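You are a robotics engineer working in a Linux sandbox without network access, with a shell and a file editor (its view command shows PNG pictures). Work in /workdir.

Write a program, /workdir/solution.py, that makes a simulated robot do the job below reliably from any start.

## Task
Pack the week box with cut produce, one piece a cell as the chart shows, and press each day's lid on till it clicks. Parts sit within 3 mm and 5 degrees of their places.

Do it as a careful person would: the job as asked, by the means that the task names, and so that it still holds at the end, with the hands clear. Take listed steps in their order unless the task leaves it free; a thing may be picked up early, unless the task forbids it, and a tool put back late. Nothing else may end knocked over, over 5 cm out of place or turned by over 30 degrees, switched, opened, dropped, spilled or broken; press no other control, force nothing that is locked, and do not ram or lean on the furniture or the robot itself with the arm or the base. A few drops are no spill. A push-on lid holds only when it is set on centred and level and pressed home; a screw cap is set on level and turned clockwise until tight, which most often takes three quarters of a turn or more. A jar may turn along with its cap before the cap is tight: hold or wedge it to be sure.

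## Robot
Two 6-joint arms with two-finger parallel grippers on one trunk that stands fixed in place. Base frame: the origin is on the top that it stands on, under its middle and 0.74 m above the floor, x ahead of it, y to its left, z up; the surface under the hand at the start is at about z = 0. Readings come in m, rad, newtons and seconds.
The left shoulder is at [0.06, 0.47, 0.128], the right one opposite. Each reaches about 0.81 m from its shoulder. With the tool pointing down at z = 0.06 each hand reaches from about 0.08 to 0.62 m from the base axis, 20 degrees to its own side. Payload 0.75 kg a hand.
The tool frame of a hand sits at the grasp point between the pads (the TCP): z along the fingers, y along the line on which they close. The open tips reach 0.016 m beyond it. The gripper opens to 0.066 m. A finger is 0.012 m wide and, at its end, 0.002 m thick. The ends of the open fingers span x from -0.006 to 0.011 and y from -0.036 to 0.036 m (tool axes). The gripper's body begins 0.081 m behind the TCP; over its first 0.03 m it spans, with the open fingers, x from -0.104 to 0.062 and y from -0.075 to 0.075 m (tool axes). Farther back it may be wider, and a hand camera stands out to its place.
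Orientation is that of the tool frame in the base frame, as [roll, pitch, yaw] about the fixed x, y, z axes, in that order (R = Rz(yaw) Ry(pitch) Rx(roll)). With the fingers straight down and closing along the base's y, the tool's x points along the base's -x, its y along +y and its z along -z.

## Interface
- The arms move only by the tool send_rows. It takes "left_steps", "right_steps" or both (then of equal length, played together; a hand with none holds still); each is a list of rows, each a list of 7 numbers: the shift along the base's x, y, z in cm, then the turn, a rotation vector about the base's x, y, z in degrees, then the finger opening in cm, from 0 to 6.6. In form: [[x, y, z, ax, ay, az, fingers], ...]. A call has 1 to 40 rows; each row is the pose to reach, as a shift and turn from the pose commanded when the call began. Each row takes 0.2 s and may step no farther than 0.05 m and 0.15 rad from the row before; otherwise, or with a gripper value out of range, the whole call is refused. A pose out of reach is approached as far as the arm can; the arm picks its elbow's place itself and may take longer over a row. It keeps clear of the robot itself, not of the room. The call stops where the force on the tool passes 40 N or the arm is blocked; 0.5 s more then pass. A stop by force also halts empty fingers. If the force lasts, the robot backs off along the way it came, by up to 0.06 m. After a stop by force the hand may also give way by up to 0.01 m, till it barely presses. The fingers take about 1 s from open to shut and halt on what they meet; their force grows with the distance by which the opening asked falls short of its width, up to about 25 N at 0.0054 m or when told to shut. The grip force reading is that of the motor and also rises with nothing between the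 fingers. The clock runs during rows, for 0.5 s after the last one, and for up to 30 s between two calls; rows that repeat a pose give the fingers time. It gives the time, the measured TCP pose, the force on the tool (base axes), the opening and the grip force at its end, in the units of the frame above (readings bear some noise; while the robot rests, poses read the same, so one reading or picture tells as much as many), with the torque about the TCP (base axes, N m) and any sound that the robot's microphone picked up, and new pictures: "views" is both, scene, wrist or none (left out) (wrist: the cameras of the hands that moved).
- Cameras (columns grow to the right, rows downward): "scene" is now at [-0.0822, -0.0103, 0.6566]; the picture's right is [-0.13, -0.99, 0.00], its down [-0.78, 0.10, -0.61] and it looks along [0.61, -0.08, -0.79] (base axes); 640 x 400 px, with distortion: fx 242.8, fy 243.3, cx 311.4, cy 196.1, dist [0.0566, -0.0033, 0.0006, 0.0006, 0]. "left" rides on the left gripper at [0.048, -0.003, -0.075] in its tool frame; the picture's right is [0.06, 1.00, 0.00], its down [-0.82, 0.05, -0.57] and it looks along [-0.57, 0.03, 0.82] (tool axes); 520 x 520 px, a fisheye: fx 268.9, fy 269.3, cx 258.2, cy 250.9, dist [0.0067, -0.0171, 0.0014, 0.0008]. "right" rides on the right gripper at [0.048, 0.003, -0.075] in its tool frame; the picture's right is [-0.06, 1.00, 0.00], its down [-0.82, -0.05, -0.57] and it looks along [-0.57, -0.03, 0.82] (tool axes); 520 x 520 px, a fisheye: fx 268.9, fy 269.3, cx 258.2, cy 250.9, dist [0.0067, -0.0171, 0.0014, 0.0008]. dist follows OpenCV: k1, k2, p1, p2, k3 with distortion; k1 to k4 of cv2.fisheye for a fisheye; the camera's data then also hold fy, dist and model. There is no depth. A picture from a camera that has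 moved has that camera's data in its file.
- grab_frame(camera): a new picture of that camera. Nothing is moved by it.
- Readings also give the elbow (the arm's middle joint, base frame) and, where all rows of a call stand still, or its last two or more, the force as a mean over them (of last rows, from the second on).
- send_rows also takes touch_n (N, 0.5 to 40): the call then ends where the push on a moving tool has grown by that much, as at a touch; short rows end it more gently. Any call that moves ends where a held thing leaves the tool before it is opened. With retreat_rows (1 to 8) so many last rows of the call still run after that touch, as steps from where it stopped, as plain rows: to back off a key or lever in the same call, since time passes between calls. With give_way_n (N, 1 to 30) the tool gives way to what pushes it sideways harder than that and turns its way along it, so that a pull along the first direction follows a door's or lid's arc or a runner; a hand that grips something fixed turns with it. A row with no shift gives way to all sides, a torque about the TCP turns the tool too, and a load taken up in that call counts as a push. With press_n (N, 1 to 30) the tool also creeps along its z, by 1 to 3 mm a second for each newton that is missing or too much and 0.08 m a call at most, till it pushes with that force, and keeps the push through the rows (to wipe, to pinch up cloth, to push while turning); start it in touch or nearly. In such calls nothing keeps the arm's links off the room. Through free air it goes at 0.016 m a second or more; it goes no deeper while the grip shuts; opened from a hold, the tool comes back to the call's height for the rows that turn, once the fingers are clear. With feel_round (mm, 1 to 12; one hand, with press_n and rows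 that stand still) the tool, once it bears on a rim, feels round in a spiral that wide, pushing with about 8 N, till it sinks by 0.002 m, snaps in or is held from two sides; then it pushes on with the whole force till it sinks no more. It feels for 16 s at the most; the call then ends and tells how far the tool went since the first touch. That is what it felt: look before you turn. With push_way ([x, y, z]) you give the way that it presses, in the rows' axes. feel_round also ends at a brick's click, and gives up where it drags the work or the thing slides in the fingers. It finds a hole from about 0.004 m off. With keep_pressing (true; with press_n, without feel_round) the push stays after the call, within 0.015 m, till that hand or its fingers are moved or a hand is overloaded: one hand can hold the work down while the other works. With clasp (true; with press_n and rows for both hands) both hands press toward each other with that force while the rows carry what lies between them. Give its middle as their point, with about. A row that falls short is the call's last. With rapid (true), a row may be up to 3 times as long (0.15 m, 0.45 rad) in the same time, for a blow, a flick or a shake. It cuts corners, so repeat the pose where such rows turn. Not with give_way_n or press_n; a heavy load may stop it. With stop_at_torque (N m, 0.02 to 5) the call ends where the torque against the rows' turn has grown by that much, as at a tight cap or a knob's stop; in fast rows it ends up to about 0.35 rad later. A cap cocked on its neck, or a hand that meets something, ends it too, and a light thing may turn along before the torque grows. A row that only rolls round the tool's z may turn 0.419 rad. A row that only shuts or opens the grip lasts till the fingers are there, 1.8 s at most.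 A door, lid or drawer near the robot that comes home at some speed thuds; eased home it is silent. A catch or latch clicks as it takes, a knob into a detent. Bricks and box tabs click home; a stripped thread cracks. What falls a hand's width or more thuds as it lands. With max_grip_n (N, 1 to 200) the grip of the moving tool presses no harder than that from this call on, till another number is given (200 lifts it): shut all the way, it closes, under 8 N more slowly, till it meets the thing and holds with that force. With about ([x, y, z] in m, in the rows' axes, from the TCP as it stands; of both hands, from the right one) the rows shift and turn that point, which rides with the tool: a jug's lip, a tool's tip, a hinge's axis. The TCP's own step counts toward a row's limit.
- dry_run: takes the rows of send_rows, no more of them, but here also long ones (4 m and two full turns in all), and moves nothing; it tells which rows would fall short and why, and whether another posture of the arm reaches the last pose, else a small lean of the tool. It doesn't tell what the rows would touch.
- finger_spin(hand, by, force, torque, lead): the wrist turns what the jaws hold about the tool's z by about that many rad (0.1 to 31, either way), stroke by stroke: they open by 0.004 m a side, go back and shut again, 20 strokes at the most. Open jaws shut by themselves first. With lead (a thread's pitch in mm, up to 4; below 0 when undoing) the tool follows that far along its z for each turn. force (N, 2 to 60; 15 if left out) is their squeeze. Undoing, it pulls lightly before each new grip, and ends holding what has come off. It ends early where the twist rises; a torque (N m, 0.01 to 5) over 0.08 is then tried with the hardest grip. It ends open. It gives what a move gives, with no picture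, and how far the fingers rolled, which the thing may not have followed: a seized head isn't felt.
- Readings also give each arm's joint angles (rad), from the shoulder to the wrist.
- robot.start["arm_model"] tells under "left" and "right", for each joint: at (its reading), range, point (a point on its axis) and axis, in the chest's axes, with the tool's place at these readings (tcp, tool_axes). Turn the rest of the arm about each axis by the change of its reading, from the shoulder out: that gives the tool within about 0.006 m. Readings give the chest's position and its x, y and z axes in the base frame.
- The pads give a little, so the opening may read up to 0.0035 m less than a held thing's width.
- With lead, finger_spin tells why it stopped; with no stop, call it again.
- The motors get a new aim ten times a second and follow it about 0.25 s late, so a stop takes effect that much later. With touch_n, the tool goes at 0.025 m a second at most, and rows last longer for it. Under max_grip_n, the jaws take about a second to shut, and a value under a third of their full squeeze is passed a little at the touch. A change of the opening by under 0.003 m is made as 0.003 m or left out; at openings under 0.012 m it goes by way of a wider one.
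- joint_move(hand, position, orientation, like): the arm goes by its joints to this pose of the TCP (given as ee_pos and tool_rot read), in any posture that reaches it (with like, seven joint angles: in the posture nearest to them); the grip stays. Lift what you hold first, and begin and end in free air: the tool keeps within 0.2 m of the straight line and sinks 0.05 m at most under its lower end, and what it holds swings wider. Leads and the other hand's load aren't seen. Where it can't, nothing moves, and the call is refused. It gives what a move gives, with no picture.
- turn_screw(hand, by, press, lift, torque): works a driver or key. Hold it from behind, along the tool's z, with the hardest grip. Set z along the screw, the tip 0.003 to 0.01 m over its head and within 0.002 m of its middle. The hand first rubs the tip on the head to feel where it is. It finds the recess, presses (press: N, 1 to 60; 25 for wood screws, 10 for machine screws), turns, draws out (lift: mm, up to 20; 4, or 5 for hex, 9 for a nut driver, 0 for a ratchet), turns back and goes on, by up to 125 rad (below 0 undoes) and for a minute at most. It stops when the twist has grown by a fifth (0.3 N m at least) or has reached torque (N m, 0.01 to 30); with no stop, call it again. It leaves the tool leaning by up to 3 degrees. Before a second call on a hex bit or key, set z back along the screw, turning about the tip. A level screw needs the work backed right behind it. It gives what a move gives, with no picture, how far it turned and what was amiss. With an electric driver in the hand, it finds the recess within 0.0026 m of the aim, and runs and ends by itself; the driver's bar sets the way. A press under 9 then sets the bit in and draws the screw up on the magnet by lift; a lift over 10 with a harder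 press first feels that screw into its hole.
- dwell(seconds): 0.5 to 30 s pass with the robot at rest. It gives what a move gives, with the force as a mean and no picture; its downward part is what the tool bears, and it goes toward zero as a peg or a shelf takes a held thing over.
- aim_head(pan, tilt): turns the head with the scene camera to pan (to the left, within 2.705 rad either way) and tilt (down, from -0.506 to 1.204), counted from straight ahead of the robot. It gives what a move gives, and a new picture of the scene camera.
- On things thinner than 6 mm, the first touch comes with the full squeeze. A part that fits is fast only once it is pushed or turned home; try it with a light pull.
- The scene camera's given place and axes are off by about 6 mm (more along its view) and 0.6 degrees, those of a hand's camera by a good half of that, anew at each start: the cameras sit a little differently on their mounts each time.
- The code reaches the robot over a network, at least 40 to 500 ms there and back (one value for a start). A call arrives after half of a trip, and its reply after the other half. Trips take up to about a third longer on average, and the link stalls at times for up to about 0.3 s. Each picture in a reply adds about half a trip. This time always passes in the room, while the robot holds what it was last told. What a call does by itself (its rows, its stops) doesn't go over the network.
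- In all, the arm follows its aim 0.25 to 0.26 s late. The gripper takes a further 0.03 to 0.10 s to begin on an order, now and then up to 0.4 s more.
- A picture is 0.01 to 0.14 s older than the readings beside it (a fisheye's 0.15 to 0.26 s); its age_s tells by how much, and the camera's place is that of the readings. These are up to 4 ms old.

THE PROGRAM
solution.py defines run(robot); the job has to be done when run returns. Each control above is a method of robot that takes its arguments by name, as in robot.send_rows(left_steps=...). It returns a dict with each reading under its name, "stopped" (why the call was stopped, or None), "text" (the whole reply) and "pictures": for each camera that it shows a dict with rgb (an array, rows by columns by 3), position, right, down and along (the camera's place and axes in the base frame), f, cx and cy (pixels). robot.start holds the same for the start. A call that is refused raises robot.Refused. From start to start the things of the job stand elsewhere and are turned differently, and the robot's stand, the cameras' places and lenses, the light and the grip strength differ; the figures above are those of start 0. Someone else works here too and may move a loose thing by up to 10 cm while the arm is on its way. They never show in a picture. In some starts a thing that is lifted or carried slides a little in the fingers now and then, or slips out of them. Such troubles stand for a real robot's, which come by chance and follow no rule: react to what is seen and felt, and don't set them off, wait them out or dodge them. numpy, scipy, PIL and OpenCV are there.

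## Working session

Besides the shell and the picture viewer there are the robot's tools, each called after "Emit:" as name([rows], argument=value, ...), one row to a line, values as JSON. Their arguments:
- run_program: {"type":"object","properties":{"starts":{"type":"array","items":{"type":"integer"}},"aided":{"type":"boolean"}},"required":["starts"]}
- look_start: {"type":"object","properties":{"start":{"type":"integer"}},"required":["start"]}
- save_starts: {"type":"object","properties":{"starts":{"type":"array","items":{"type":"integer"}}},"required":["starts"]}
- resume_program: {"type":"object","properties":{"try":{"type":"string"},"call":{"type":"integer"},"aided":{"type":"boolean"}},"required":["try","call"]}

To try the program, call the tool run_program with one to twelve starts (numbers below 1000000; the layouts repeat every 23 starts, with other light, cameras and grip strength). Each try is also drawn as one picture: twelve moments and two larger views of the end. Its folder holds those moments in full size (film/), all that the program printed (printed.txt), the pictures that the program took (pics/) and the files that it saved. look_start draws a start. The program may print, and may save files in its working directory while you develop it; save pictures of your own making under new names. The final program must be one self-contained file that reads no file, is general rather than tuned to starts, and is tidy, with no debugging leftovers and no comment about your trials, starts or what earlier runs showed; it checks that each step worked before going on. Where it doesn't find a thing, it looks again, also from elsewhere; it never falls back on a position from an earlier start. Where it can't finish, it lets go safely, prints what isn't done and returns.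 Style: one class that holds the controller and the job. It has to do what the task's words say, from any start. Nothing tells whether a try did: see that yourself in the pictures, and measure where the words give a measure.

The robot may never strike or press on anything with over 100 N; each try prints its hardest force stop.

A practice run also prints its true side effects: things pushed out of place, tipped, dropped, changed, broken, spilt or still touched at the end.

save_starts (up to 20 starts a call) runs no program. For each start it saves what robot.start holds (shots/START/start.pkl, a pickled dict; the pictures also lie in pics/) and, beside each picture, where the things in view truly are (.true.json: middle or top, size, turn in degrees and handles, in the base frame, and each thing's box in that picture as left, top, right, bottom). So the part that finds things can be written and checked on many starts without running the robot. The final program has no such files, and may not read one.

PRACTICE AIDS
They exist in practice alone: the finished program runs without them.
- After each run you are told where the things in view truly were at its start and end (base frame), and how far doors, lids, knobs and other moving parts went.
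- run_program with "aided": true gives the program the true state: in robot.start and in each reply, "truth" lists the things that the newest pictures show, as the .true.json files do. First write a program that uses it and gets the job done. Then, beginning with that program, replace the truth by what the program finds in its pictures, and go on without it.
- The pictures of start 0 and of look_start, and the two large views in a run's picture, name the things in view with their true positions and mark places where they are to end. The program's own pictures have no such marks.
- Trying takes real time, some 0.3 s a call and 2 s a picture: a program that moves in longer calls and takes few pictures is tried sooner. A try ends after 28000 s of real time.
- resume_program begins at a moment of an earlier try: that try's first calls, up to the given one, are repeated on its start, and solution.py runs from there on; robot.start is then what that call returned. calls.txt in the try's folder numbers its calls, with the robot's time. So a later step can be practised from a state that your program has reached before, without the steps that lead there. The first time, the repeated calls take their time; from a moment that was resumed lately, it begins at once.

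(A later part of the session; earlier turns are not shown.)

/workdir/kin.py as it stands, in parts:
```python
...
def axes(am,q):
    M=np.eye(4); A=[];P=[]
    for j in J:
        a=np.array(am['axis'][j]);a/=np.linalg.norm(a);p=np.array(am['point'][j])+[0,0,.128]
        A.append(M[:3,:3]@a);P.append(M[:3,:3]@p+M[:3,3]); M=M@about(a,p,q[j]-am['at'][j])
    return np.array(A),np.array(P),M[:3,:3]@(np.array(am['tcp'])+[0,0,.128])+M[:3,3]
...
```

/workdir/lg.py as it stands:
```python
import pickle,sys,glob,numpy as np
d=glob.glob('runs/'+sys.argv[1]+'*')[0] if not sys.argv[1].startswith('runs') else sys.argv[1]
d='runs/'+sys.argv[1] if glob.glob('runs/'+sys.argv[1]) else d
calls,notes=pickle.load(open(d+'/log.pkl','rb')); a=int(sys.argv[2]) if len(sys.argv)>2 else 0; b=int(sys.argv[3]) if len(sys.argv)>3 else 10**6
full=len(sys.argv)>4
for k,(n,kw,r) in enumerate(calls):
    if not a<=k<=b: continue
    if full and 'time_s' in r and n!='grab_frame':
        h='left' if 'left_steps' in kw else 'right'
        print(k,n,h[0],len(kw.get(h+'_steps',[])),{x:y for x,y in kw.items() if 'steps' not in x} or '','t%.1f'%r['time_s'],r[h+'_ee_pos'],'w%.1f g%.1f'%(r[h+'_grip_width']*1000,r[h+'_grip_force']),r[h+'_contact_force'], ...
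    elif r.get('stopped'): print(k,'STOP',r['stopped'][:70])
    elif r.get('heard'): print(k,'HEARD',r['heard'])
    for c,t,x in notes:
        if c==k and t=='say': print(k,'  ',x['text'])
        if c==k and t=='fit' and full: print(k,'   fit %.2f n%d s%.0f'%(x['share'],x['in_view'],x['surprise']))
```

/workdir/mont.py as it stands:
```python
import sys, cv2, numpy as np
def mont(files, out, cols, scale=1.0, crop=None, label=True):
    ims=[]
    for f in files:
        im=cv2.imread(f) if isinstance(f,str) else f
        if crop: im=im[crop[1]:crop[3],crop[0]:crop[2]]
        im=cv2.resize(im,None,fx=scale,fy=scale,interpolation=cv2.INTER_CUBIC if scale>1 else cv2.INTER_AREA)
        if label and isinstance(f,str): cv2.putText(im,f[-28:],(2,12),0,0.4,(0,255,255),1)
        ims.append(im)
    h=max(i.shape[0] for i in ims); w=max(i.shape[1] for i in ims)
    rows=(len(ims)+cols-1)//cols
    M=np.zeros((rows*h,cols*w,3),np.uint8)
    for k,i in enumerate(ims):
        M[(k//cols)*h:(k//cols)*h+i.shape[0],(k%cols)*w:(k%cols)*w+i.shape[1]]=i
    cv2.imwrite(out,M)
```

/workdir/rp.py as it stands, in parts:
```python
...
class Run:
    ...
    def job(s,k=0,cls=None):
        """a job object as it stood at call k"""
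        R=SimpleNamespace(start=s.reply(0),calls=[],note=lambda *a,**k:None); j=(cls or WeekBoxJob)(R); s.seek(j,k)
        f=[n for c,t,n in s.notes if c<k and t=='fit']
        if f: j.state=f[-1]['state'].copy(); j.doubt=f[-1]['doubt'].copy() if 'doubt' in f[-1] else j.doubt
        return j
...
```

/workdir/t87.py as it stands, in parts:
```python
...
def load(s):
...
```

Emit:
run_program(starts=[1003,1004,1008,1006], aided=true)

```text
start 1003: the program ran to its end; ended at 3910 s after 1570 calls; force stops 0; side effects: none; picture: runs/037_start1003/film.png
truly, at the start (base frame, m): week box middle [0.292, -0.148, 0.03], turned -81.0 degrees; kale floret middle [0.484, 0.261, 0.023], turned -82.0 degrees; cucumber round middle [0.419, 0.258, 0.024], turned -66.0 degrees; apple wedge middle [0.227, 0.248, 0.018], turned -65.0 degrees; carrot stub middle [0.356, 0.252, 0.019], turned -87.0 degrees; apple wedge middle [0.231, 0.175, 0.018], turned -105.0 degrees; pineapple cube middle [0.293, 0.248, 0.025], turned -87.0 degrees; pineapple cube middle [0.296, 0.177, 0.025], turned -63.0 degrees; kale floret middle [0.488, 0.189, 0.023], turned -88.0 degrees; cucumber round middle [0.424, 0.186, 0.024], turned -100.0 degrees; apple wedge middle [0.237, 0.103, 0.018], turned -106.0 degrees; carrot stub middle [0.359, 0.182, 0.019], turned -108.0 degrees; kale floret middle [0.491, 0.116, 0.023], turned -105.0 degrees; cucumber round middle [0.426, 0.113, 0.024], turned -67.0 degrees; pineapple cube middle [0.298, 0.109, 0.025], turned -102.0 degrees; carrot stub middle [0.363, 0.112, 0.019], turned -67.0 degrees
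truly, at the end (base frame, m): week box middle [0.299, -0.148, 0.03], turned -82.0 degrees; kale floret middle [0.248, -0.208, 0.023], turned -165.0 degrees; cucumber round middle [0.248, -0.156, 0.024], turned -146.0 degrees; apple wedge middle [0.265, -0.212, 0.049], turned -156.0 degrees; carrot stub middle [0.265, -0.235, 0.031], turned -169.0 degrees; apple wedge middle [0.294, -0.083, 0.016], turned -73.0 degrees; pineapple cube middle [0.327, -0.276, 0.025], turned 100.0 degrees; pineapple cube middle [0.319, -0.157, 0.051], turned 94.0 degrees; kale floret middle [0.3, -0.142, 0.023], turned -132.0 degrees; cucumber round middle [0.134, -0.056, 0.02], turned -112.0 degrees; apple wedge middle [0.23, -0.018, 0.018], turned 4.0 degrees; carrot stub middle [0.361, -0.073, 0.019], turned 96.0 degrees; kale floret middle [0.339, -0.017, 0.023], turned -80.0 degrees; cucumber round middle [0.294, -0.008, 0.024], turned -57.0 degrees; pineapple cube middle [0.24, -0.091, 0.025], turned -176.0 degrees; carrot stub middle [0.365, 0.0, 0.034], turned -80.0 degrees
Giving up: 12 setbacks in a row.
The hands aren't parked: stopped in row 3 (right hand): the held thing left the tool.
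11 0 3909.3 1571

start 1004: the program ran to its end; ended at 1873 s after 816 calls; force stops 0; side effects: none; picture: runs/037_start1004/film.png
truly, at the start (base frame, m): week box middle [0.265, -0.147, 0.03], turned -85.0 degrees; kale floret middle [0.502, 0.256, 0.023], turned -88.0 degrees; cucumber round middle [0.437, 0.26, 0.024], turned -71.0 degrees; apple wedge middle [0.245, 0.269, 0.018], turned -70.0 degrees; carrot stub middle [0.374, 0.26, 0.019], turned -92.0 degrees; apple wedge middle [0.242, 0.195, 0.018], turned -111.0 degrees; pineapple cube middle [0.311, 0.263, 0.025], turned -92.0 degrees; pineapple cube middle [0.307, 0.192, 0.025], turned -69.0 degrees; kale floret middle [0.499, 0.185, 0.023], turned -94.0 degrees; cucumber round middle [0.435, 0.187, 0.024], turned -106.0 degrees; apple wedge middle [0.241, 0.124, 0.018], turned -111.0 degrees; carrot stub middle [0.37, 0.19, 0.019], turned -114.0 degrees; kale floret middle [0.495, 0.111, 0.023], turned -110.0 degrees; cucumber round middle [0.43, 0.115, 0.024], turned -73.0 degrees; pineapple cube middle [0.302, 0.123, 0.025], turned -108.0 degrees; carrot stub middle [0.368, 0.12, 0.019], turned -72.0 degrees
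truly, at the end (base frame, m): week box middle [0.265, -0.153, 0.03], turned -85.0 degrees; kale floret middle [0.21, -0.213, 0.021], turned -140.0 degrees; cucumber round middle [0.437, 0.26, 0.023], turned -71.0 degrees; apple wedge middle [0.275, -0.201, 0.027], turned -162.0 degrees; carrot stub middle [0.285, -0.228, 0.019], turned -174.0 degrees; apple wedge middle [0.272, -0.088, 0.018], turned 55.0 degrees; pineapple cube middle [0.267, 0.118, 0.024], turned 171.0 degrees; pineapple cube middle [0.339, -0.147, 0.025], turned 93.0 degrees; kale floret middle [0.281, -0.152, 0.023], turned -129.0 degrees; cucumber round middle [0.218, -0.159, 0.023], turned -110.0 degrees; apple wedge middle [0.209, -0.017, 0.018], turned -46.0 degrees; carrot stub middle [0.226, -0.236, 0.038], turned -174.0 degrees; kale floret middle [0.322, -0.024, 0.023], turned -44.0 degrees; cucumber round middle [0.271, -0.012, 0.024], turned -60.0 degrees; pineapple cube middle [0.21, -0.09, 0.025], turned -178.0 degrees; carrot stub middle [0.321, -0.086, 0.019], turned -88.0 degrees
Giving up: 12 setbacks in a row.
11 0 1873.1 817

start 1008: the program ran to its end; ended at 2594 s after 1015 calls; force stops 1, the hardest at 40 N; side effects: none; picture: runs/037_start1008/film.png
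truly, at the start (base frame, m): week box middle [0.26, -0.145, 0.03], turned -95.0 degrees; kale floret middle [0.459, 0.245, 0.023], turned -86.0 degrees; cucumber round middle [0.393, 0.246, 0.024], turned -70.0 degrees; apple wedge middle [0.201, 0.249, 0.018], turned -69.0 degrees; carrot stub middle [0.33, 0.245, 0.019], turned -90.0 degrees; apple wedge middle [0.2, 0.176, 0.018], turned -109.0 degrees; pineapple cube middle [0.267, 0.245, 0.025], turned -90.0 degrees; pineapple cube middle [0.265, 0.174, 0.025], turned -67.0 degrees; kale floret middle [0.458, 0.173, 0.023], turned -92.0 degrees; cucumber round middle [0.394, 0.174, 0.024], turned -104.0 degrees; apple wedge middle [0.202, 0.104, 0.018], turned -110.0 degrees; carrot stub middle [0.328, 0.174, 0.019], turned -112.0 degrees; kale floret middle [0.456, 0.099, 0.023], turned -109.0 degrees; cucumber round middle [0.391, 0.101, 0.024], turned -71.0 degrees; pineapple cube middle [0.262, 0.105, 0.025], turned -106.0 degrees; carrot stub middle [0.328, 0.104, 0.019], turned -71.0 degrees
truly, at the end (base frame, m): week box middle [0.228, -0.199, 0.035], turned -140.0 degrees; kale floret middle [0.142, -0.2, 0.022], turned -36.0 degrees; cucumber round middle [0.199, -0.167, 0.026], turned -160.0 degrees; apple wedge middle [0.284, -0.163, 0.023], turned -97.0 degrees; carrot stub middle [0.33, 0.245, 0.019], turned -90.0 degrees; apple wedge middle [0.323, -0.125, 0.053], turned 102.0 degrees; pineapple cube middle [0.268, 0.245, 0.024], turned -90.0 degrees; pineapple cube middle [0.269, -0.256, 0.032], turned 124.0 degrees; kale floret middle [0.23, -0.222, 0.028], turned -45.0 degrees; cucumber round middle [0.243, -0.01, 0.019], turned -138.0 degrees; apple wedge middle [0.294, -0.083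, 0.02], turned 52.0 degrees; carrot stub middle [0.116, -0.171, 0.076], turned -139.0 degrees; kale floret middle [0.373, -0.165, 0.026], turned -107.0 degrees; cucumber round middle [0.34, -0.113, 0.028], turned -114.0 degrees; pineapple cube middle [0.249, -0.124, 0.027], turned 130.0 degrees; carrot stub middle [0.322, -0.208, 0.027], turned -140.0 degrees
eces
    for place in places[in_view(view, places + [0, 0, 0.02])]:
                        ~~~~~~~^^^^^^^^^^^^^^^^^^^^^^^^^^^^^
  File "solution.py", line 288, in in_view
    return sample(view.mask, project(view, np.reshape(points, (-1, 3)))) > 0.99
           ~~~~~~^^^^^^^^^^^^^^^^^^^^^^^^^^^^^^^^^^^^^^^^^^^^^^^^^^^^^^^
  File "solution.py", line 266, in sample
    grid = pixels.astype(np.float32).reshape(len(pixels), -1, 2)
ValueError: cannot reshape array of size 0 into shape (0,newaxis,2)

10 0 2592.9 1016

start 1006: the program ran to its end; ended at 5498 s after 2116 calls; force stops 0; side effects: none; picture: runs/037_start1006/film.png
truly, at the start (base frame, m): week box middle [0.342, -0.153, 0.03], turned -88.0 degrees; kale floret middle [0.486, 0.228, 0.023], turned -86.0 degrees; cucumber round middle [0.421, 0.229, 0.024], turned -69.0 degrees; apple wedge middle [0.229, 0.231, 0.018], turned -68.0 degrees; carrot stub middle [0.358, 0.228, 0.019], turned -90.0 degrees; apple wedge middle [0.229, 0.158, 0.018], turned -109.0 degrees; pineapple cube middle [0.295, 0.228, 0.025], turned -90.0 degrees; pineapple cube middle [0.294, 0.157, 0.025], turned -67.0 degrees; kale floret middle [0.486, 0.157, 0.023], turned -91.0 degrees; cucumber round middle [0.422, 0.157, 0.024], turned -104.0 degrees; apple wedge middle [0.23, 0.086, 0.018], turned -109.0 degrees; carrot stub middle [0.357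, 0.157, 0.019], turned -111.0 degrees; kale floret middle [0.485, 0.083, 0.023], turned -108.0 degrees; cucumber round middle [0.42, 0.085, 0.024], turned -71.0 degrees; pineapple cube middle [0.291, 0.088, 0.025], turned -106.0 degrees; carrot stub middle [0.357, 0.087, 0.019], turned -70.0 degrees
truly, at the end (base frame, m): week box middle [0.274, -0.047, 0.03], turned -81.0 degrees; kale floret middle [0.224, -0.116, 0.021], turned -133.0 degrees; cucumber round middle [0.366, -0.163, 0.024], turned -123.0 degrees; apple wedge middle [0.273, 0.017, 0.018], turned -30.0 degrees; carrot stub middle [0.248, -0.197, 0.019], turned -169.0 degrees; apple wedge middle [0.272, 0.036, 0.033], turned 9.0 degrees; pineapple cube middle [0.354, -0.038, 0.025], turned 107.0 degrees; pineapple cube middle [0.23, -0.05, 0.06], turned 124.0 degrees; kale floret middle [0.277, -0.04, 0.021], turned -119.0 degrees; cucumber round middle [0.215, -0.065, 0.023], turned -106.0 degrees; apple wedge middle [0.201, 0.081, 0.017], turned -127.0 degrees; carrot stub middle [0.306, -0.099, 0.026], turned 128.0 degrees; kale floret middle [0.332, 0.103, 0.023], turned -53.0 degrees; cucumber round middle [0.271, 0.094, 0.024], turned -60.0 degrees; pineapple cube middle [0.218, 0.016, 0.025], turned -79.0 degrees; carrot stub middle [0.336, 0.029, 0.019], turned -127.0 degrees
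Giving up: 12 setbacks in a row.
13 0 5497.2 2117
```

```bash
cd /workdir; cat > dr.py <<'E'
import pickle,sys,glob
for d in sorted(glob.glob('runs/'+sys.argv[1]+'*')):
    calls,notes=pickle.load(open(d+'/log.pkl','rb')); print(d)
    S=[(c,x['text']) for c,t,x in notes if t=='say']; on=0; lim=int(sys.argv[2]) if len(sys.argv)>2 else 12
    for c,s in S:
        if s.startswith('DROP'): on=lim; print(c,s.replace('array','').replace('  ',' '))
        elif on and s.startswith('cell'): on=0; print('    ',c,s)
        elif on and not s.startswith(('way','presence','SETBACK dropped','look')): on-=1; print('    ',c,s[:100].replace('  ',' '))
E
python3 dr.py 037 9
```

```text
runs/037_start1003
137 DROP cell apple (1, 1) [0.  0.132] (([-0.009, 0.124, 0.05 ]), 16, ([0.053, 0.041, 0.028]))
     147 exam apple 0 0.65 [ 0.275 -0.022 0.04 ] > 0 0.60 z40 true 6 t16
     149 pick right apple [ 0.282 -0.017 0.04 ] h144 t0 c0.7
     170 SETBACK stopped in row 2 (right hand): the held thing left the tool
     180 exam apple 0 0.68 [ 0.273 -0.032 0.04 ] > 0 0.50 z40 true 1 t20
     182 pick right apple [ 0.282 -0.017 0.04 ] h99 t0 c4.2
     201 scoop z 0.043 w 0.026
     204 SETBACK stopped in row 6 (right hand): the held thing left the tool
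     213 exam pineapple 8 0.60 [ 0.228 -0.029 0.04 ] > None
     219 exam pineapple 8 0.56 [ 0.272 -0.026 0.04 ] > 2 0.51 z33 true 1 t122
301 DROP cell carrot (1, 2) [0.061 0.134] (([0.074, 0.138, 0.038]), 47, ([0.046, 0.033, 0.03 ]))
     312 exam carrot 3 0.86 [0.353 0.007 0.  ] > 3 0.58 z26 true 3 t47
     315 pick right carrot [ 0.338 -0.007 0.034] h100 t0 c1.6
     337 scoop z 0.048 w 0.023
     339 SETBACK the grip on the carrot is 0 mm wide
     348 exam carrot 3 0.67 [ 0.346 -0.005 0.04 ] > 3 0.73 z26 true 2 t41
     350 pick right carrot [ 0.337 -0.007 0.034] h10 t0 c2.6
     373 scoop z 0.046 w 0.029
     375 SETBACK the grip on the carrot is 0 mm wide
     385 exam carrot 3 0.84 [0.367 0.009 0.  ] > None
453 DROP lane cucumber (2, 0) [-0.155 0.112] (([-0.162, 0.112, 0.02 ]), 0, ([0.044, 0.043, 0.039]))
     464 pick left cucumber [0.422 0.256 0.023] h-30 t0 c0.0
     469 held 40.2 hang 18.5
     477 pick right cucumber [0.25 0.099 0.023] h45 t12 c0.9
     484 SETBACK stopped in row 6 (right hand): the held thing left the tool
     495 exam cucumber 5 0.85 [0.248 0.102 0.004] > 5 0.83 z4 true 1 t0
     504 pick right cucumber [0.25 0.102 0.023] h65 t12 c0.8
     510 held 39.4 hang 19.1
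     520 cell (2, 0)
584 DROP cell pineapple (2, 2) [0.008 0.  ] (([ 0.005, -0.008, 0.053]), 40, ([0.037, 0.043, 0.041]))
     592 exam pineapple 8 0.64 [ 0.309 -0.153 0.04 ] > 8 0.52 z40 true 7 t40
     601 pick left kale [0.486 0.261 0.017] h-75 t0 c0.2
     608 held 32.8 hang 14.1
     616 pick right kale [0.248 0.095 0.017] h85 t12 c0.9
     623 held 32.0 hang 12.5
     634 cell (3, 0)
665 DROP cell carrot (3, 1) [-0.067 -0.066] (([-0.057, -0.064, 0.056]), 15, ([0.046, 0.033, 0.03 ]))
     674 exam carrot 3 0.87 [ 0.262 -0.215 0.04 ] > 3 0.81 z40 true 1 t15
     682 pick right carrot [ 0.259 -0.218 0.048] h8 t0 c-0.2
     696 SETBACK stopped in row 2 (right hand): the held thing left the tool
     705 exam carrot 3 0.86 [ 0.263 -0.216 0.04 ] > 3 0.81 z40 true 1 t15
     717 exam cucumber 5 0.55 [ 0.135 -0.056 0.  ] > None
     719 pick right carrot [ 0.259 -0.218 0.048] h98 t0 c0.9
     733 scoop z 0.049 w 0.032
     735 SETBACK the grip on the carrot is 0 mm wide
     744 exam carrot 3 0.70 [ 0.259 -0.237 0.04 ] > 3 0.63 z40 true 7 t55
823 DROP cell apple (3, 2) [-0.04 -0.066] (([-0.041, -0.065, 0.067]), 1, ([0.053, 0.041, 0.028]))
     832 exam apple 0 0.77 [ 0.274 -0.215 0.04 ] > 0 0.77 z54 true 1 t1
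     840 pick right apple [ 0.257 -0.223 0.054] h-37 t0 c5.5
     856 scoop z 0.054 w 0.043
     859 SETBACK stopped in row 3 (right hand): the held thing left the tool
     869 exam apple 0 0.74 [ 0.272 -0.229 0.04 ] > 0 0.81 z54 true 1 t60
     877 pick right apple [ 0.258 -0.223 0.054] h53 t0 c5.5
     892 scoop z 0.055 w 0.041
     895 SETBACK stopped in row 3 (right hand): the held thing left the tool
     905 exam apple 0 0.72 [ 0.263 -0.217 0.04 ] > None
runs/037_start1004
122 DROP cell apple (1, 1) [0.  0.151] (([-0.007, 0.123, 0.049]), 16, ([0.053, 0.041, 0.028]))
     132 exam apple 0 0.61 [ 0.255 -0.026 0.04 ] > 0 0.57 z40 true 3 t16
     134 pick right apple [ 0.264 -0.014 0.04 ] h140 t0 c2.1
     154 scoop z 0.041 w 0.026
     156 held 25.3 hang 30.0
     164 cell (1, 1)
178 DROP cell carrot (1, 2) [0.061 0.126] (([0.063, 0.138, 0.054]), 17, ([0.046, 0.033, 0.03 ]))
     188 exam carrot 3 0.83 [ 0.324 -0.005 0.04 ] > 3 0.77 z40 true 2 t17
     190 pick right carrot [ 0.324 -0.009 0.048] h5 t0 c1.1
     201 scoop z 0.054 w 0.041
     204 SETBACK stopped in row 3 (right hand): the held thing left the tool
     214 exam carrot 3 0.75 [ 0.334 -0.008 0.04 ] > 3 0.75 z26 true 1 t48
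     216 pick right carrot [ 0.325 -0.009 0.034] h95 t0 c2.4
     232 scoop z 0.041 w 0.029
     234 held 28.9 hang 30.0
     242 cell (1, 2)
256 DROP lane cucumber (2, 0) [-0.155 0.006] (([-0.169, 0.039, 0.019]), 78, ([0.044, 0.043, 0.039]))
     265 exam cucumber 6 0.68 [ 0.105 -0.125 0.  ] > 6 0.61 z0 true 4 t78
     267 pick right cucumber [ 0.106 -0.125 0.018] h35 t0 c0.2
     273 held 35.0 hang 17.8
     281 cell (2, 0)
312 DROP cell kale (2, 1) [-0.057 0.  ] (([-0.052, 0.001, 0.06 ]), 6, ([0.048, 0.037, 0.038]))
     321 exam kale 7 0.77 [ 0.221 -0.151 0.04 ] > 7 0.75 z40 true 2 t6
     323 pick right kale [ 0.215 -0.151 0.053] h50 t0 c0.3
     343 scoop z 0.054 w 0.031
     345 held 30.9 hang 30.0
     351 cell (2, 1)
447 DROP cell carrot (3, 1) [-0.079 -0.066] (([-0.058, -0.079, 0.04 ]), 31, ([0.046, 0.033, 0.03 ]))
     456 exam carrot 3 0.74 [ 0.217 -0.231 0.04 ] > 3 0.60 z40 true 7 t31
     458 pick right carrot [ 0.221 -0.217 0.048] h95 t0 c3.3
     476 scoop z 0.049 w 0.023
     478 SETBACK the grip on the carrot is 0 mm wide
     487 exam carrot 3 0.74 [ 0.219 -0.236 0.04 ] > 3 0.59 z40 true 6 t26
     489 pick right carrot [ 0.22 -0.221 0.048] h4 t0 c2.2
     507 scoop z 0.051 w 0.022
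     509 SETBACK the grip on the carrot is 0 mm wide
     518 exam carrot 3 0.69 [ 0.221 -0.236 0.04 ] > None
590 DROP cell apple (3, 2) [ 0.011 -0.066] (([-0.005, -0.049, 0.027]), 123, ([0.053, 0.041, 0.028]))
     599 exam carrot 3 0.75 [ 0.232 -0.236 0.04 ] > None
     605 exam pineapple 8 0.56 [ 0.275 -0.201 0.04 ] > None
     614 pick left pineapple [0.314 0.261 0.026] h0 t0 c0.1
     619 held 32.5 hang 22.2
     627 pick right pineapple [0.249 0.121 0.026] h75 t18 c1.3
     633 held 32.6 hang 23.1
     641 SETBACK stopped in row 21 (right hand): the arm was blocked (upper arm on something outside)
     643 pick right pineapple [0.251 0.122 0.026] h75 t18 c1.3
     648 held 32.5 hang 24.7
runs/037_start1006
101 DROP lane pineapple (1, 0) [-0.155 0.099] (([-0.155, 0.081, 0.021]), 0, ([0.037, 0.043, 0.041]))
     110 exam pineapple 8 0.81 [ 0.191 -0.066 0.  ] > 8 0.80 z0 true 6 t0
     112 pick right pineapple [ 0.191 -0.066 0.022] h30 t6 c8.6
     119 held 31.0 hang 22.7
     125 cell (1, 0)
140 DROP cell apple (1, 1) [-0.087 0.066] (([-0.065, 0.053, 0.06 ]), 100, ([0.053, 0.041, 0.028]))
     153 exam apple 2 0.61 [ 0.287 -0.092 0.04 ] > None
     158 pick left apple [0.228 0.236 0.004] h-70 t24 c1.7
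     165 held 24.8 hang 3.2
     173 cell (1, 1)
201 DROP cell carrot (1, 2) [-0.069 0.066] (([-0.075, 0.067, 0.066]), 54, ([0.046, 0.033, 0.03 ]))
     210 exam carrot 3 0.70 [ 0.275 -0.074 0.04 ] > 3 0.60 z40 true 9 t54
     216 exam carrot 3 0.61 [ 0.306 -0.089 0.04 ] > 3 0.50 z40 true 33 t54
     226 pick right carrot [ 0.289 -0.082 0.048] h47 t0 c3.0
     274 scoop z 0.061 w 0.026
     276 SETBACK stopped in row 1 (right hand): the held thing left the tool
     280 pick right carrot [ 0.289 -0.083 0.048] h92 t0 c4.3
     299 scoop z 0.060 w 0.028
     302 SETBACK stopped in row 3 (right hand): the held thing left the tool
     312 exam carrot 3 0.77 [ 0.277 -0.078 0.04 ] > 3 0.74 z40 true 6 t74
514 DROP lane cucumber (2, 0) [-0.155 0.04 ] (([-0.177, 0.068, 0.019]), 78, ([0.044, 0.043, 0.039]))
     522 exam cucumber 6 0.69 [ 0.173 -0.075 0.  ] > 6 0.57 z0 true 1 t78
     532 pick right cucumber [ 0.177 -0.074 0.018] h50 t0 c0.1
     538 held 35.5 hang 17.8
     547 cell (2, 0)
576 DROP cell kale (2, 1) [-0.045 0.  ] (([-0.054, -0.005, 0.058]), 41, ([0.048, 0.037, 0.038]))
     585 exam kale 7 0.76 [ 0.301 -0.142 0.04 ] > 7 0.72 z40 true 4 t41
     593 pick right kale [ 0.294 -0.142 0.053] h46 t0 c-0.1
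     612 scoop z 0.054 w 0.035
     614 held 34.8 hang 30.0
     620 cell (2, 1)
649 DROP cell pineapple (2, 2) [-0.067 0.  ] (([-0.065, 0.006, 0.062]), 11, ([0.037, 0.043, 0.041]))
     657 exam pineapple 8 0.71 [ 0.288 -0.133 0.04 ] > 8 0.64 z40 true 5 t11
     667 pick right pineapple [ 0.294 -0.142 0.062] h46 t0 c2.8
     687 scoop z 0.062 w 0.026
     689 SETBACK the grip on the pineapple is 14 mm wide
     698 exam pineapple 8 0.75 [ 0.302 -0.132 0.04 ] > 8 0.63 z40 true 5 t16
     708 pick right pineapple [ 0.295 -0.14  0.062] h136 t0 c2.6
     728 scoop z 0.073 w 0.029
     730 SETBACK the grip on the pineapple is 0 mm wide
     739 exam pineapple 13 0.69 [ 0.3  -0.133 0.04 ] > 8 0.57 z40 true 4 t21
1053 DROP cell carrot (3, 1) [-0.048 -0.066] (([-0.053, -0.085, 0.053]), 71, ([0.046, 0.033, 0.03 ]))
     1062 exam carrot 3 0.74 [ 0.31 -0.217 0.04 ] > 3 0.65 z40 true 6 t71
     1070 pick right carrot [ 0.303 -0.204 0.048] h1 t0 c2.3
     1088 scoop z 0.048 w 0.028
     1090 held 27.5 hang 30.0
     1096 cell (3, 1)
1158 DROP lane cucumber (4, 2) [-0.155 0.135] (([-0.169, 0.141, 0.02 ]), 0, ([0.044, 0.043, 0.039]))
     1167 exam cucumber 5 0.87 [0.19 0.005 0.  ] > 5 0.85 z0 true 6 t0
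     1210 pick right cucumber [0.188 0.006 0.019] h45 t0 c0.1
     1218 held 39.5 hang 20.7
     1226 cell (4, 2)
runs/037_start1008
100 DROP lane pineapple (1, 0) [-0.155 0.188] (([-0.156, 0.182, 0.021]), 0, ([0.037, 0.043, 0.041]))
     108 exam pineapple 8 0.82 [0.128 0.046 0.  ] > 8 0.81 z0 true 2 t0
     111 pick right pineapple [0.129 0.047 0.022] h110 t0 c0.1
     116 held 32.3 hang 23.4
     124 cell (1, 0)
140 DROP cell apple (1, 1) [0.  0.104] (([-0.002, 0.128, 0.051]), 46, ([0.053, 0.041, 0.028]))
     150 exam apple 0 0.68 [ 0.276 -0.022 0.04 ] > 0 0.65 z40 true 3 t46
     152 pick right apple [ 0.281 -0.015 0.04 ] h40 t0 c0.8
     166 scoop z 0.051 w 0.040
     168 SETBACK the grip on the apple is 0 mm wide
     177 exam apple 0 0.67 [ 0.276 -0.022 0.04 ] > 0 0.61 z40 true 4 t46
     179 pick right apple [ 0.281 -0.014 0.04 ] h-5 t0 c1.3
     195 SETBACK stopped in row 2 (right hand): the held thing left the tool
     204 exam apple 0 0.71 [ 0.277 -0.022 0.04 ] > 0 0.73 z33 true 1 t16
     206 pick right apple [ 0.281 -0.014 0.033] h130 t0 c0.8
409 DROP lane cucumber (2, 0) [-0.155 0.165] (([-0.157, 0.157, 0.02 ]), 0, ([0.044, 0.043, 0.039]))
     417 exam cucumber 5 0.90 [0.249 0.021 0.  ] > 5 0.80 z0 true 5 t0
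     420 pick right cucumber [0.244 0.019 0.019] h95 t0 c0.1
     425 held 39.0 hang 19.1
     441 SETBACK the box isn't seen under the hand
     443 pick right cucumber [0.243 0.019 0.019] h95 t0 c0.1
     449 held 38.6 hang 20.6
     452 SETBACK stopped in row 3 (right hand): the held thing left the tool
     461 exam cucumber 6 0.60 [ 0.232 -0.012 0.  ] > None
     471 exam cucumber 6 0.60 [ 0.236 -0.008 0.  ] > None
527 DROP cell kale (2, 1) [-0.059 0.  ] (([-0.064, 0.01 , 0.056]), 26, ([0.048, 0.037, 0.038]))
     536 exam kale 7 0.76 [ 0.177 -0.146 0.04 ] > 7 0.72 z40 true 13 t26
     542 exam carrot 3 0.73 [ 0.215 -0.054 0.  ] > None
     550 pick right kale [ 0.184 -0.154 0.053] h40 t0 c1.1
     575 scoop z 0.059 w 0.033
     577 SETBACK the kale has left the fingers
     586 exam kale 7 0.74 [ 0.178 -0.146 0.04 ] > 7 0.71 z40 true 13 t51
     594 pick right kale [ 0.185 -0.154 0.053] h-5 t0 c0.7
     614 scoop z 0.053 w 0.039
     616 held 38.7 hang 30.0
681 DROP cell pineapple (2, 2) [-0.009 0.  ] (([0.001, 0.01 , 0.056]), 25, ([0.037, 0.043, 0.041]))
     689 exam pineapple 8 0.78 [ 0.219 -0.192 0.04 ] > 8 0.59 z40 true 14 t25
     697 pick right pineapple [ 0.225 -0.199 0.062] h40 t0 c1.7
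     709 SETBACK stopped in row 2 (right hand): the held thing left the tool
     718 exam pineapple 8 0.70 [ 0.221 -0.194 0.04 ] > 8 0.60 z26 true 15 t28
     726 pick right pineapple [ 0.225 -0.199 0.048] h-5 t0 c2.3
     736 scoop z 0.057 w 0.049
     738 SETBACK the pineapple has left the fingers
     747 exam pineapple 8 0.66 [ 0.222 -0.195 0.04 ] > 8 0.55 z40 true 19 t34
     759 exam pineapple 8 0.67 [ 0.293 -0.081 0.04 ] > None
851 DROP lane kale (3, 0) [-0.155 0.138] (([-0.143, 0.194, 0.017]), 95, ([0.048, 0.037, 0.038]))
     861 exam kale 7 0.72 [0.274 0.042 0.  ] > 7 0.68 z0 true 13 t95
     874 exam pineapple 8 0.66 [ 0.293 -0.082 0.04 ] > None
     876 pick right kale [0.275 0.039 0.013] h105 t0 c8.1
     883 held 40.3 hang 12.1
     891 cell (3, 0)
920 DROP cell carrot (3, 1) [-0.09 -0.066] (([-0.088, -0.064, 0.076]), 16, ([0.046, 0.033, 0.03 ]))
     933 exam carrot 3 0.78 [ 0.114 -0.168 0.04 ] > 3 0.78 z54 true 13 t16
     937 pick right carrot [ 0.111 -0.168 0.062] h40 t0 c6.2
     942 held 28.2 hang 8.6
     957 SETBACK something lies where the carrot was to be set down
     969 exam apple 0 0.81 [ 0.324 -0.107 0.04 ] > 0 0.65 z40 true 14 t18
     983 exam carrot 3 0.75 [ 0.112 -0.165 0.04 ] > 3 0.71 z54 true 11 t16
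     993 exam pineapple 8 0.70 [ 0.294 -0.079 0.04 ] > None
```

```bash
cd /workdir && python3 lg.py 037_start1004 633 641 f | cut -c1-230; python3 lg.py 037_start1004 641 820 | grep -c blocked; python3 - <<'E'
from rp import *
r=Run('037_start1008'); last=None
for k,(n,kw,x) in enumerate(r.calls):
    T=[t for t in x.get('truth') or [] if t['name']=='week box']
    if T:
        c=np.r_[T[0]['centre'],T[0]['yaw']/1000,T[0].get('tilt',0)/1000]
        if last is None or np.abs(c-last).max()>.004: print(k,c); last=c
    if x.get('stopped') and 'force' in x['stopped']: print(k,x['stopped'][:90])
r=Run('037_start1004')
for k in (640,641): print(r.calls[k][2]['right_elbow'],r.calls[k][2]['right_joint angles'])
E
```

```text
633 send_rows r 9  t1435.2 [0.2451, 0.1031, 0.1146] w32.6 g14.5 [-1.2, -6.2, -3.3]  
633    held 32.6 hang 23.1
633    way (4, 1) right [[0.125, 0.035], [0.132, -0.296]]
634 send_rows r 9  t1437.7 [0.1238, 0.0337, 0.1162] w32.6 g14.1 [-0.2, -0.8, -2.6]  
635 send_rows r 21  t1442.4 [0.1288, -0.2958, 0.1114] w32.6 g14.1 [1.4, 2.4, -1.8] stopped in row 21 (right hand): the arm was blocked (upper arm on something outside); the commanded pose is now the measured one 
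636 joint_move r 0 {'hand': 'right', 'position': [0.12922421756056326, -0.29248589749584963, 0.11470744504299368], 'orientation': [-3.130331690238229, 0.30054356129249093, -3.064194220643399], 'like': [1.517, -0.543, 0.0, 2.501, -
637 send_rows r 20  t1447.9 [0.2512, 0.1186, 0.1229] w32.6 g13.9 [-3.3, -10.8, -3.8]  
638 send_rows r 4  t1449.3 [0.2497, 0.1196, 0.0988] w32.6 g13.7 [2.0, 5.3, -0.1]  
639 send_rows r 13 {'touch_n': 15} t1453.4 [0.249, 0.1203, 0.0446] w32.6 g13.7 [1.5, 2.8, 0.1]  
640 send_rows r 5  t1455.2 [0.2492, 0.1208, 0.0436] w51.7 g0.2 [2.1, 5.7, -0.3]  
641 send_rows r 9  t1457.7 [0.2441, 0.1065, 0.1147] w51.7 g0.2 [3.3, 10.0, 2.2]  
641    SETBACK stopped in row 21 (right hand): the arm was blocked (upper arm on something outside)
23
0 [ 0.26  -0.145  0.03  -0.095  0.   ]
132 stopped in row 9 (left hand): the force on the tool changed by as much as was asked; the c
224 stopped in row 5 (right hand): the force on the tool changed by as much as was asked; the 
260 [ 0.263 -0.155  0.03  -0.096  0.   ]
262 [ 0.261 -0.153  0.055 -0.095  0.009]
263 [ 0.218 -0.132  0.088 -0.114  0.021]
265 [ 0.23  -0.199  0.035 -0.14   0.003]
265 stopped in row 7 (right hand): the force on the tool passed its limit at 40 N (the reading
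280 stopped in row 9 (left hand): the force on the tool changed by as much as was asked; the c
378 stopped in row 2 (right hand): the force on the tool changed by as much as was asked; the 
519 stopped in row 7 (right hand): the force on the tool changed by as much as was asked; the 
554 stopped in row 6 (right hand): the force on the tool changed by as much as was asked; the 
558 stopped in row 4 (right hand): the force on the tool changed by as much as was asked; the 
560 stopped in row 4 (right hand): the force on the tool changed by as much as was asked; the 
563 stopped in row 4 (right hand): the force on the tool changed by as much as was asked; the 
565 stopped in row 4 (right hand): the force on the tool changed by as much as was asked; the 
568 stopped in row 3 (right hand): the force on the tool changed by as much as was asked; the 
570 stopped in row 5 (right hand): the force on the tool changed by as much as was asked; the 
598 stopped in row 7 (right hand): the force on the tool changed by as much as was asked; the 
602 stopped in row 4 (right hand): the force on the tool changed by as much as was asked; the 
954 stopped in row 10 (right hand): the force on the tool changed by as much as was asked; the
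956 stopped in row 3 (right hand): the force on the tool changed by as much as was asked; the 
[0.1411, -0.2219, 0.2871] [1.255, 0.827, 0.0, 0.927, 0.023, 1.063, -0.049]
[0.1349, -0.241, 0.316] [1.253, 0.714, 0.0, 0.895, 0.026, 1.206, -0.049]
```

View /workdir/runs/037_start1004/film.png

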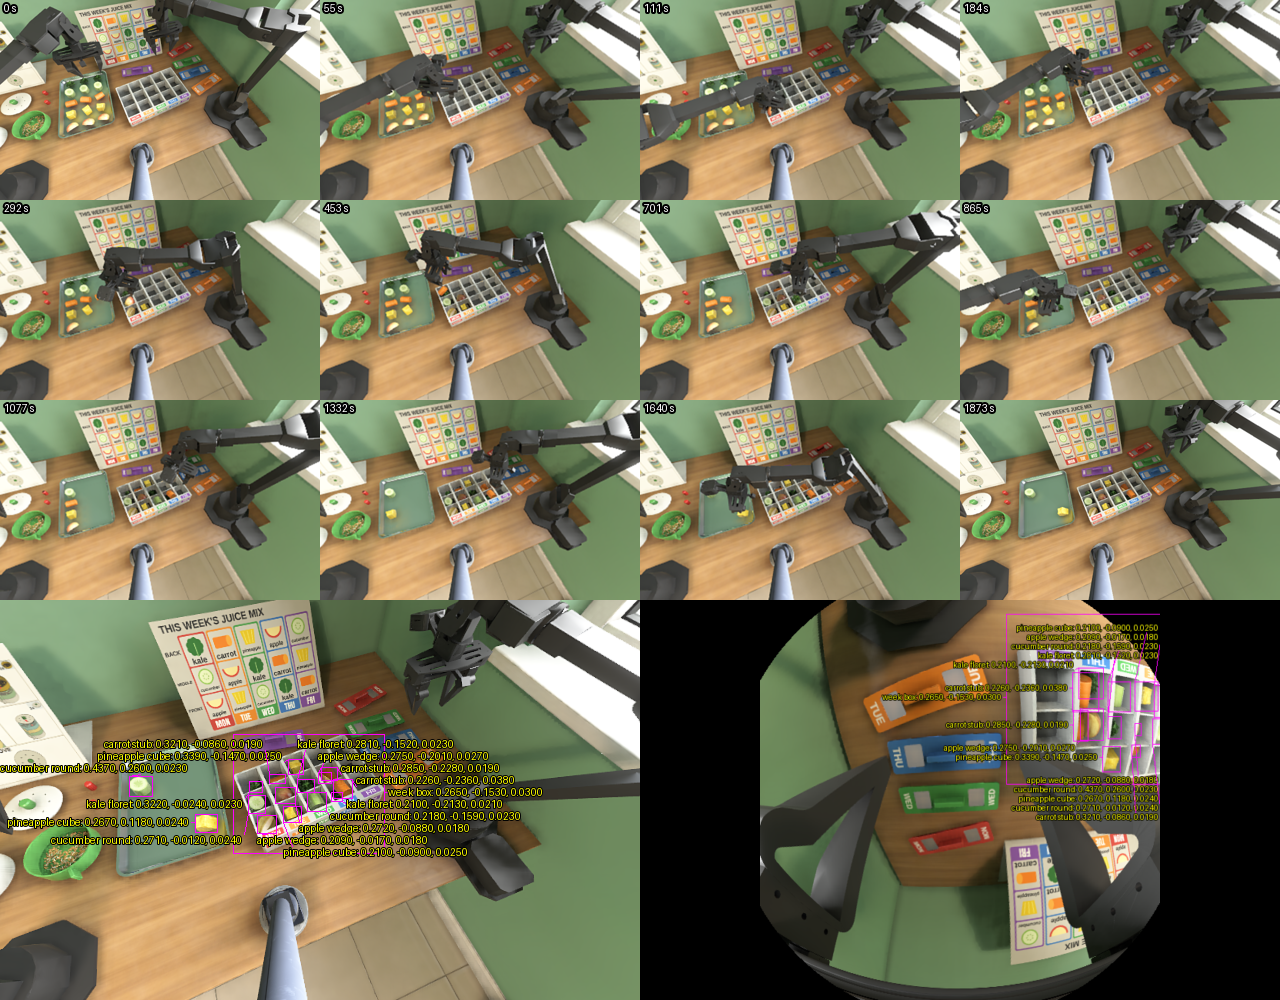

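```bash
cd /workdir && python3 - <<'E'
from rp import *
for pre in ('021','028','033','035'):
  for d in sorted(glob.glob('runs/'+pre+'*')):
    calls,notes=pickle.load(open(d+'/log.pkl','rb'))
    E=np.array([r['right_elbow'] for n,kw,r in calls if 'right_elbow' in r]); L=np.array([r['left_elbow'] for n,kw,r in calls if 'left_elbow' in r])
    print(d[5:],E[:,1].min().round(3),E[:,0].min().round(2),L[:,1].max().round(2),end=' | ')
r=Run('037_start1004'); j=r.job(635); print(); print(r.calls[635][2]['right_elbow'])
arm=j.arms['right']; print(arm.points, arm.zero, arm.axes.round(2), r.calls[0][2]['right_elbow'])
E
python3 lg.py 037_start1008 250 266 | cut -c1-150
```

```text
021_start46 -0.498 -0.07 0.51 | 021_start48 -0.52 -0.07 0.51 | 021_start52 -0.53 -0.06 0.51 | 021_start53 -0.559 -0.05 0.52 | 021_start54 -0.552 -0.05 0.55 | 021_start55 -0.506 -0.11 0.51 | 021_start56 -0.562 -0.06 0.51 | 021_start57 -0.562 -0.05 0.55 | 021_start58 -0.509 -0.04 0.51 | 021_start59 -0.544 -0.07 0.51 | 028_start63 -0.501 -0.07 0.51 | 028_start64 -0.498 -0.04 0.51 | 028_start65 -0.513 -0.07 0.51 | 028_start66 -0.499 -0.04 0.51 | 028_start67 -0.501 -0.07 0.51 | 028_start68 -0.5 -0.05 0.52 | 033_start129 -0.502 -0.06 0.51 | 033_start139 -0.501 -0.05 0.51 | 033_start64 -0.499 -0.05 0.52 | 033_start66 -0.5 -0.07 0.53 | 033_start75 -0.499 -0.05 0.51 | 033_start95 -0.498 -0.05 0.51 | 035_start122 -0.525 -0.05 0.52 | 035_start127 -0.504 -0.06 0.52 | 035_start132 -0.502 -0.06 0.51 | 035_start136 -0.5 -0.07 0.51 | 035_start144 -0.5 -0.05 0.52 | 035_start147 -0.505 -0.04 0.51 | 035_start149 -0.504 -0.04 0.51 | 035_start81 -0.511 -0.05 0.52 | 035_start88 -0.524 -0.07 0.51 | 035_start96 -0.514 -0.05 0.51 | 
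[0.0541, -0.5741, 0.4161]
[[ 0.0599 -0.4701  0.08  ]
 [ 0.0599 -0.4701  0.128 ]
 [ 0.1205 -0.4196  0.4235]
 [ 0.274  -0.2915  0.4283]
 [ 0.3507 -0.2274  0.4306]
 [ 0.3497 -0.2283  0.3259]] [0.6953 0.0649 1.4823 0.0002 1.6076 0.6899] [[ 0.    0.    1.  ]
 [-0.64  0.77  0.  ]
 [-0.64  0.77  0.  ]
 [ 0.77  0.64  0.02]
 [-0.64  0.77  0.  ]
 [-0.01 -0.01 -1.  ]] [0.121, -0.419, 0.424]
259    scoop z 0.042 w 0.023
261    SETBACK the grip on the apple is 0 mm wide
265 STOP stopped in row 7 (right hand): the force on the tool passed its limit 
266    SETBACK stopped in row 7 (right hand): the force on the tool passed its limit at 40 N (the readings are from after the stop)
```

```bash
cd /workdir && python3 - <<'E'
import glob,json,numpy as np,re,collections
B=collections.defaultdict(list)
for f in sorted(glob.glob('/workdir/shots/*/pics/*scene.true.json')):
    s=int(f.split('/')[3]); t=json.load(open(f)); t=t if isinstance(t,list) else t.get('things',t)
    for x in t:
        if x['name']=='week box': B[s%23].append((s,x['centre'][:2]+[x['yaw']+90]))
for k in sorted(B): print(k,B[k][0][1],[b for b in B[k] if b[1]!=B[k][0][1]][:2])
E
```

```text
0 [0.315, -0.152, -5.0] []
1 [0.323, -0.142, -7.0] [(116, [0.323, -0.142, -8.0]), (139, [0.323, -0.142, -8.0])]
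2 [0.248, -0.162, 4.0] []
3 [0.329, -0.162, 1.0] [(141, [0.328, -0.162, 1.0]), (26, [0.328, -0.162, 1.0])]
4 [0.284, -0.165, -3.0] []
5 [0.264, -0.164, 2.0] [(97, [0.264, -0.163, 2.0])]
6 [0.343, -0.16, -2.0] [(29, [0.343, -0.161, -2.0]), (75, [0.343, -0.161, -2.0])]
7 [0.296, -0.159, -5.0] []
8 [0.295, -0.143, -2.0] [(123, [0.295, -0.142, -2.0]), (146, [0.295, -0.142, -2.0])]
9 [0.334, -0.258, 3.0] []
10 [0.272, -0.164, 0.0] []
11 [0.297, -0.157, 2.0] [(149, [0.297, -0.156, 2.0]), (34, [0.297, -0.156, 2.0])]
12 [0.313, -0.145, -6.0] []
13 [0.305, -0.156, 4.0] []
14 [0.292, -0.148, 9.0] []
15 [0.265, -0.147, 5.0] [(15, [0.265, -0.146, 5.0]), (84, [0.265, -0.146, 5.0])]
16 [0.306, -0.156, -4.0] []
17 [0.342, -0.153, 2.0] []
18 [0.339, -0.142, 0.0] [(18, [0.34, -0.142, 0.0]), (87, [0.34, -0.142, 0.0])]
19 [0.26, -0.145, -5.0] []
20 [0.32, -0.157, -6.0] [(135, [0.32, -0.158, -6.0]), (20, [0.32, -0.158, -6.0])]
21 [0.314, -0.15, -1.0] []
22 [0.308, -0.143, 11.0] []
```

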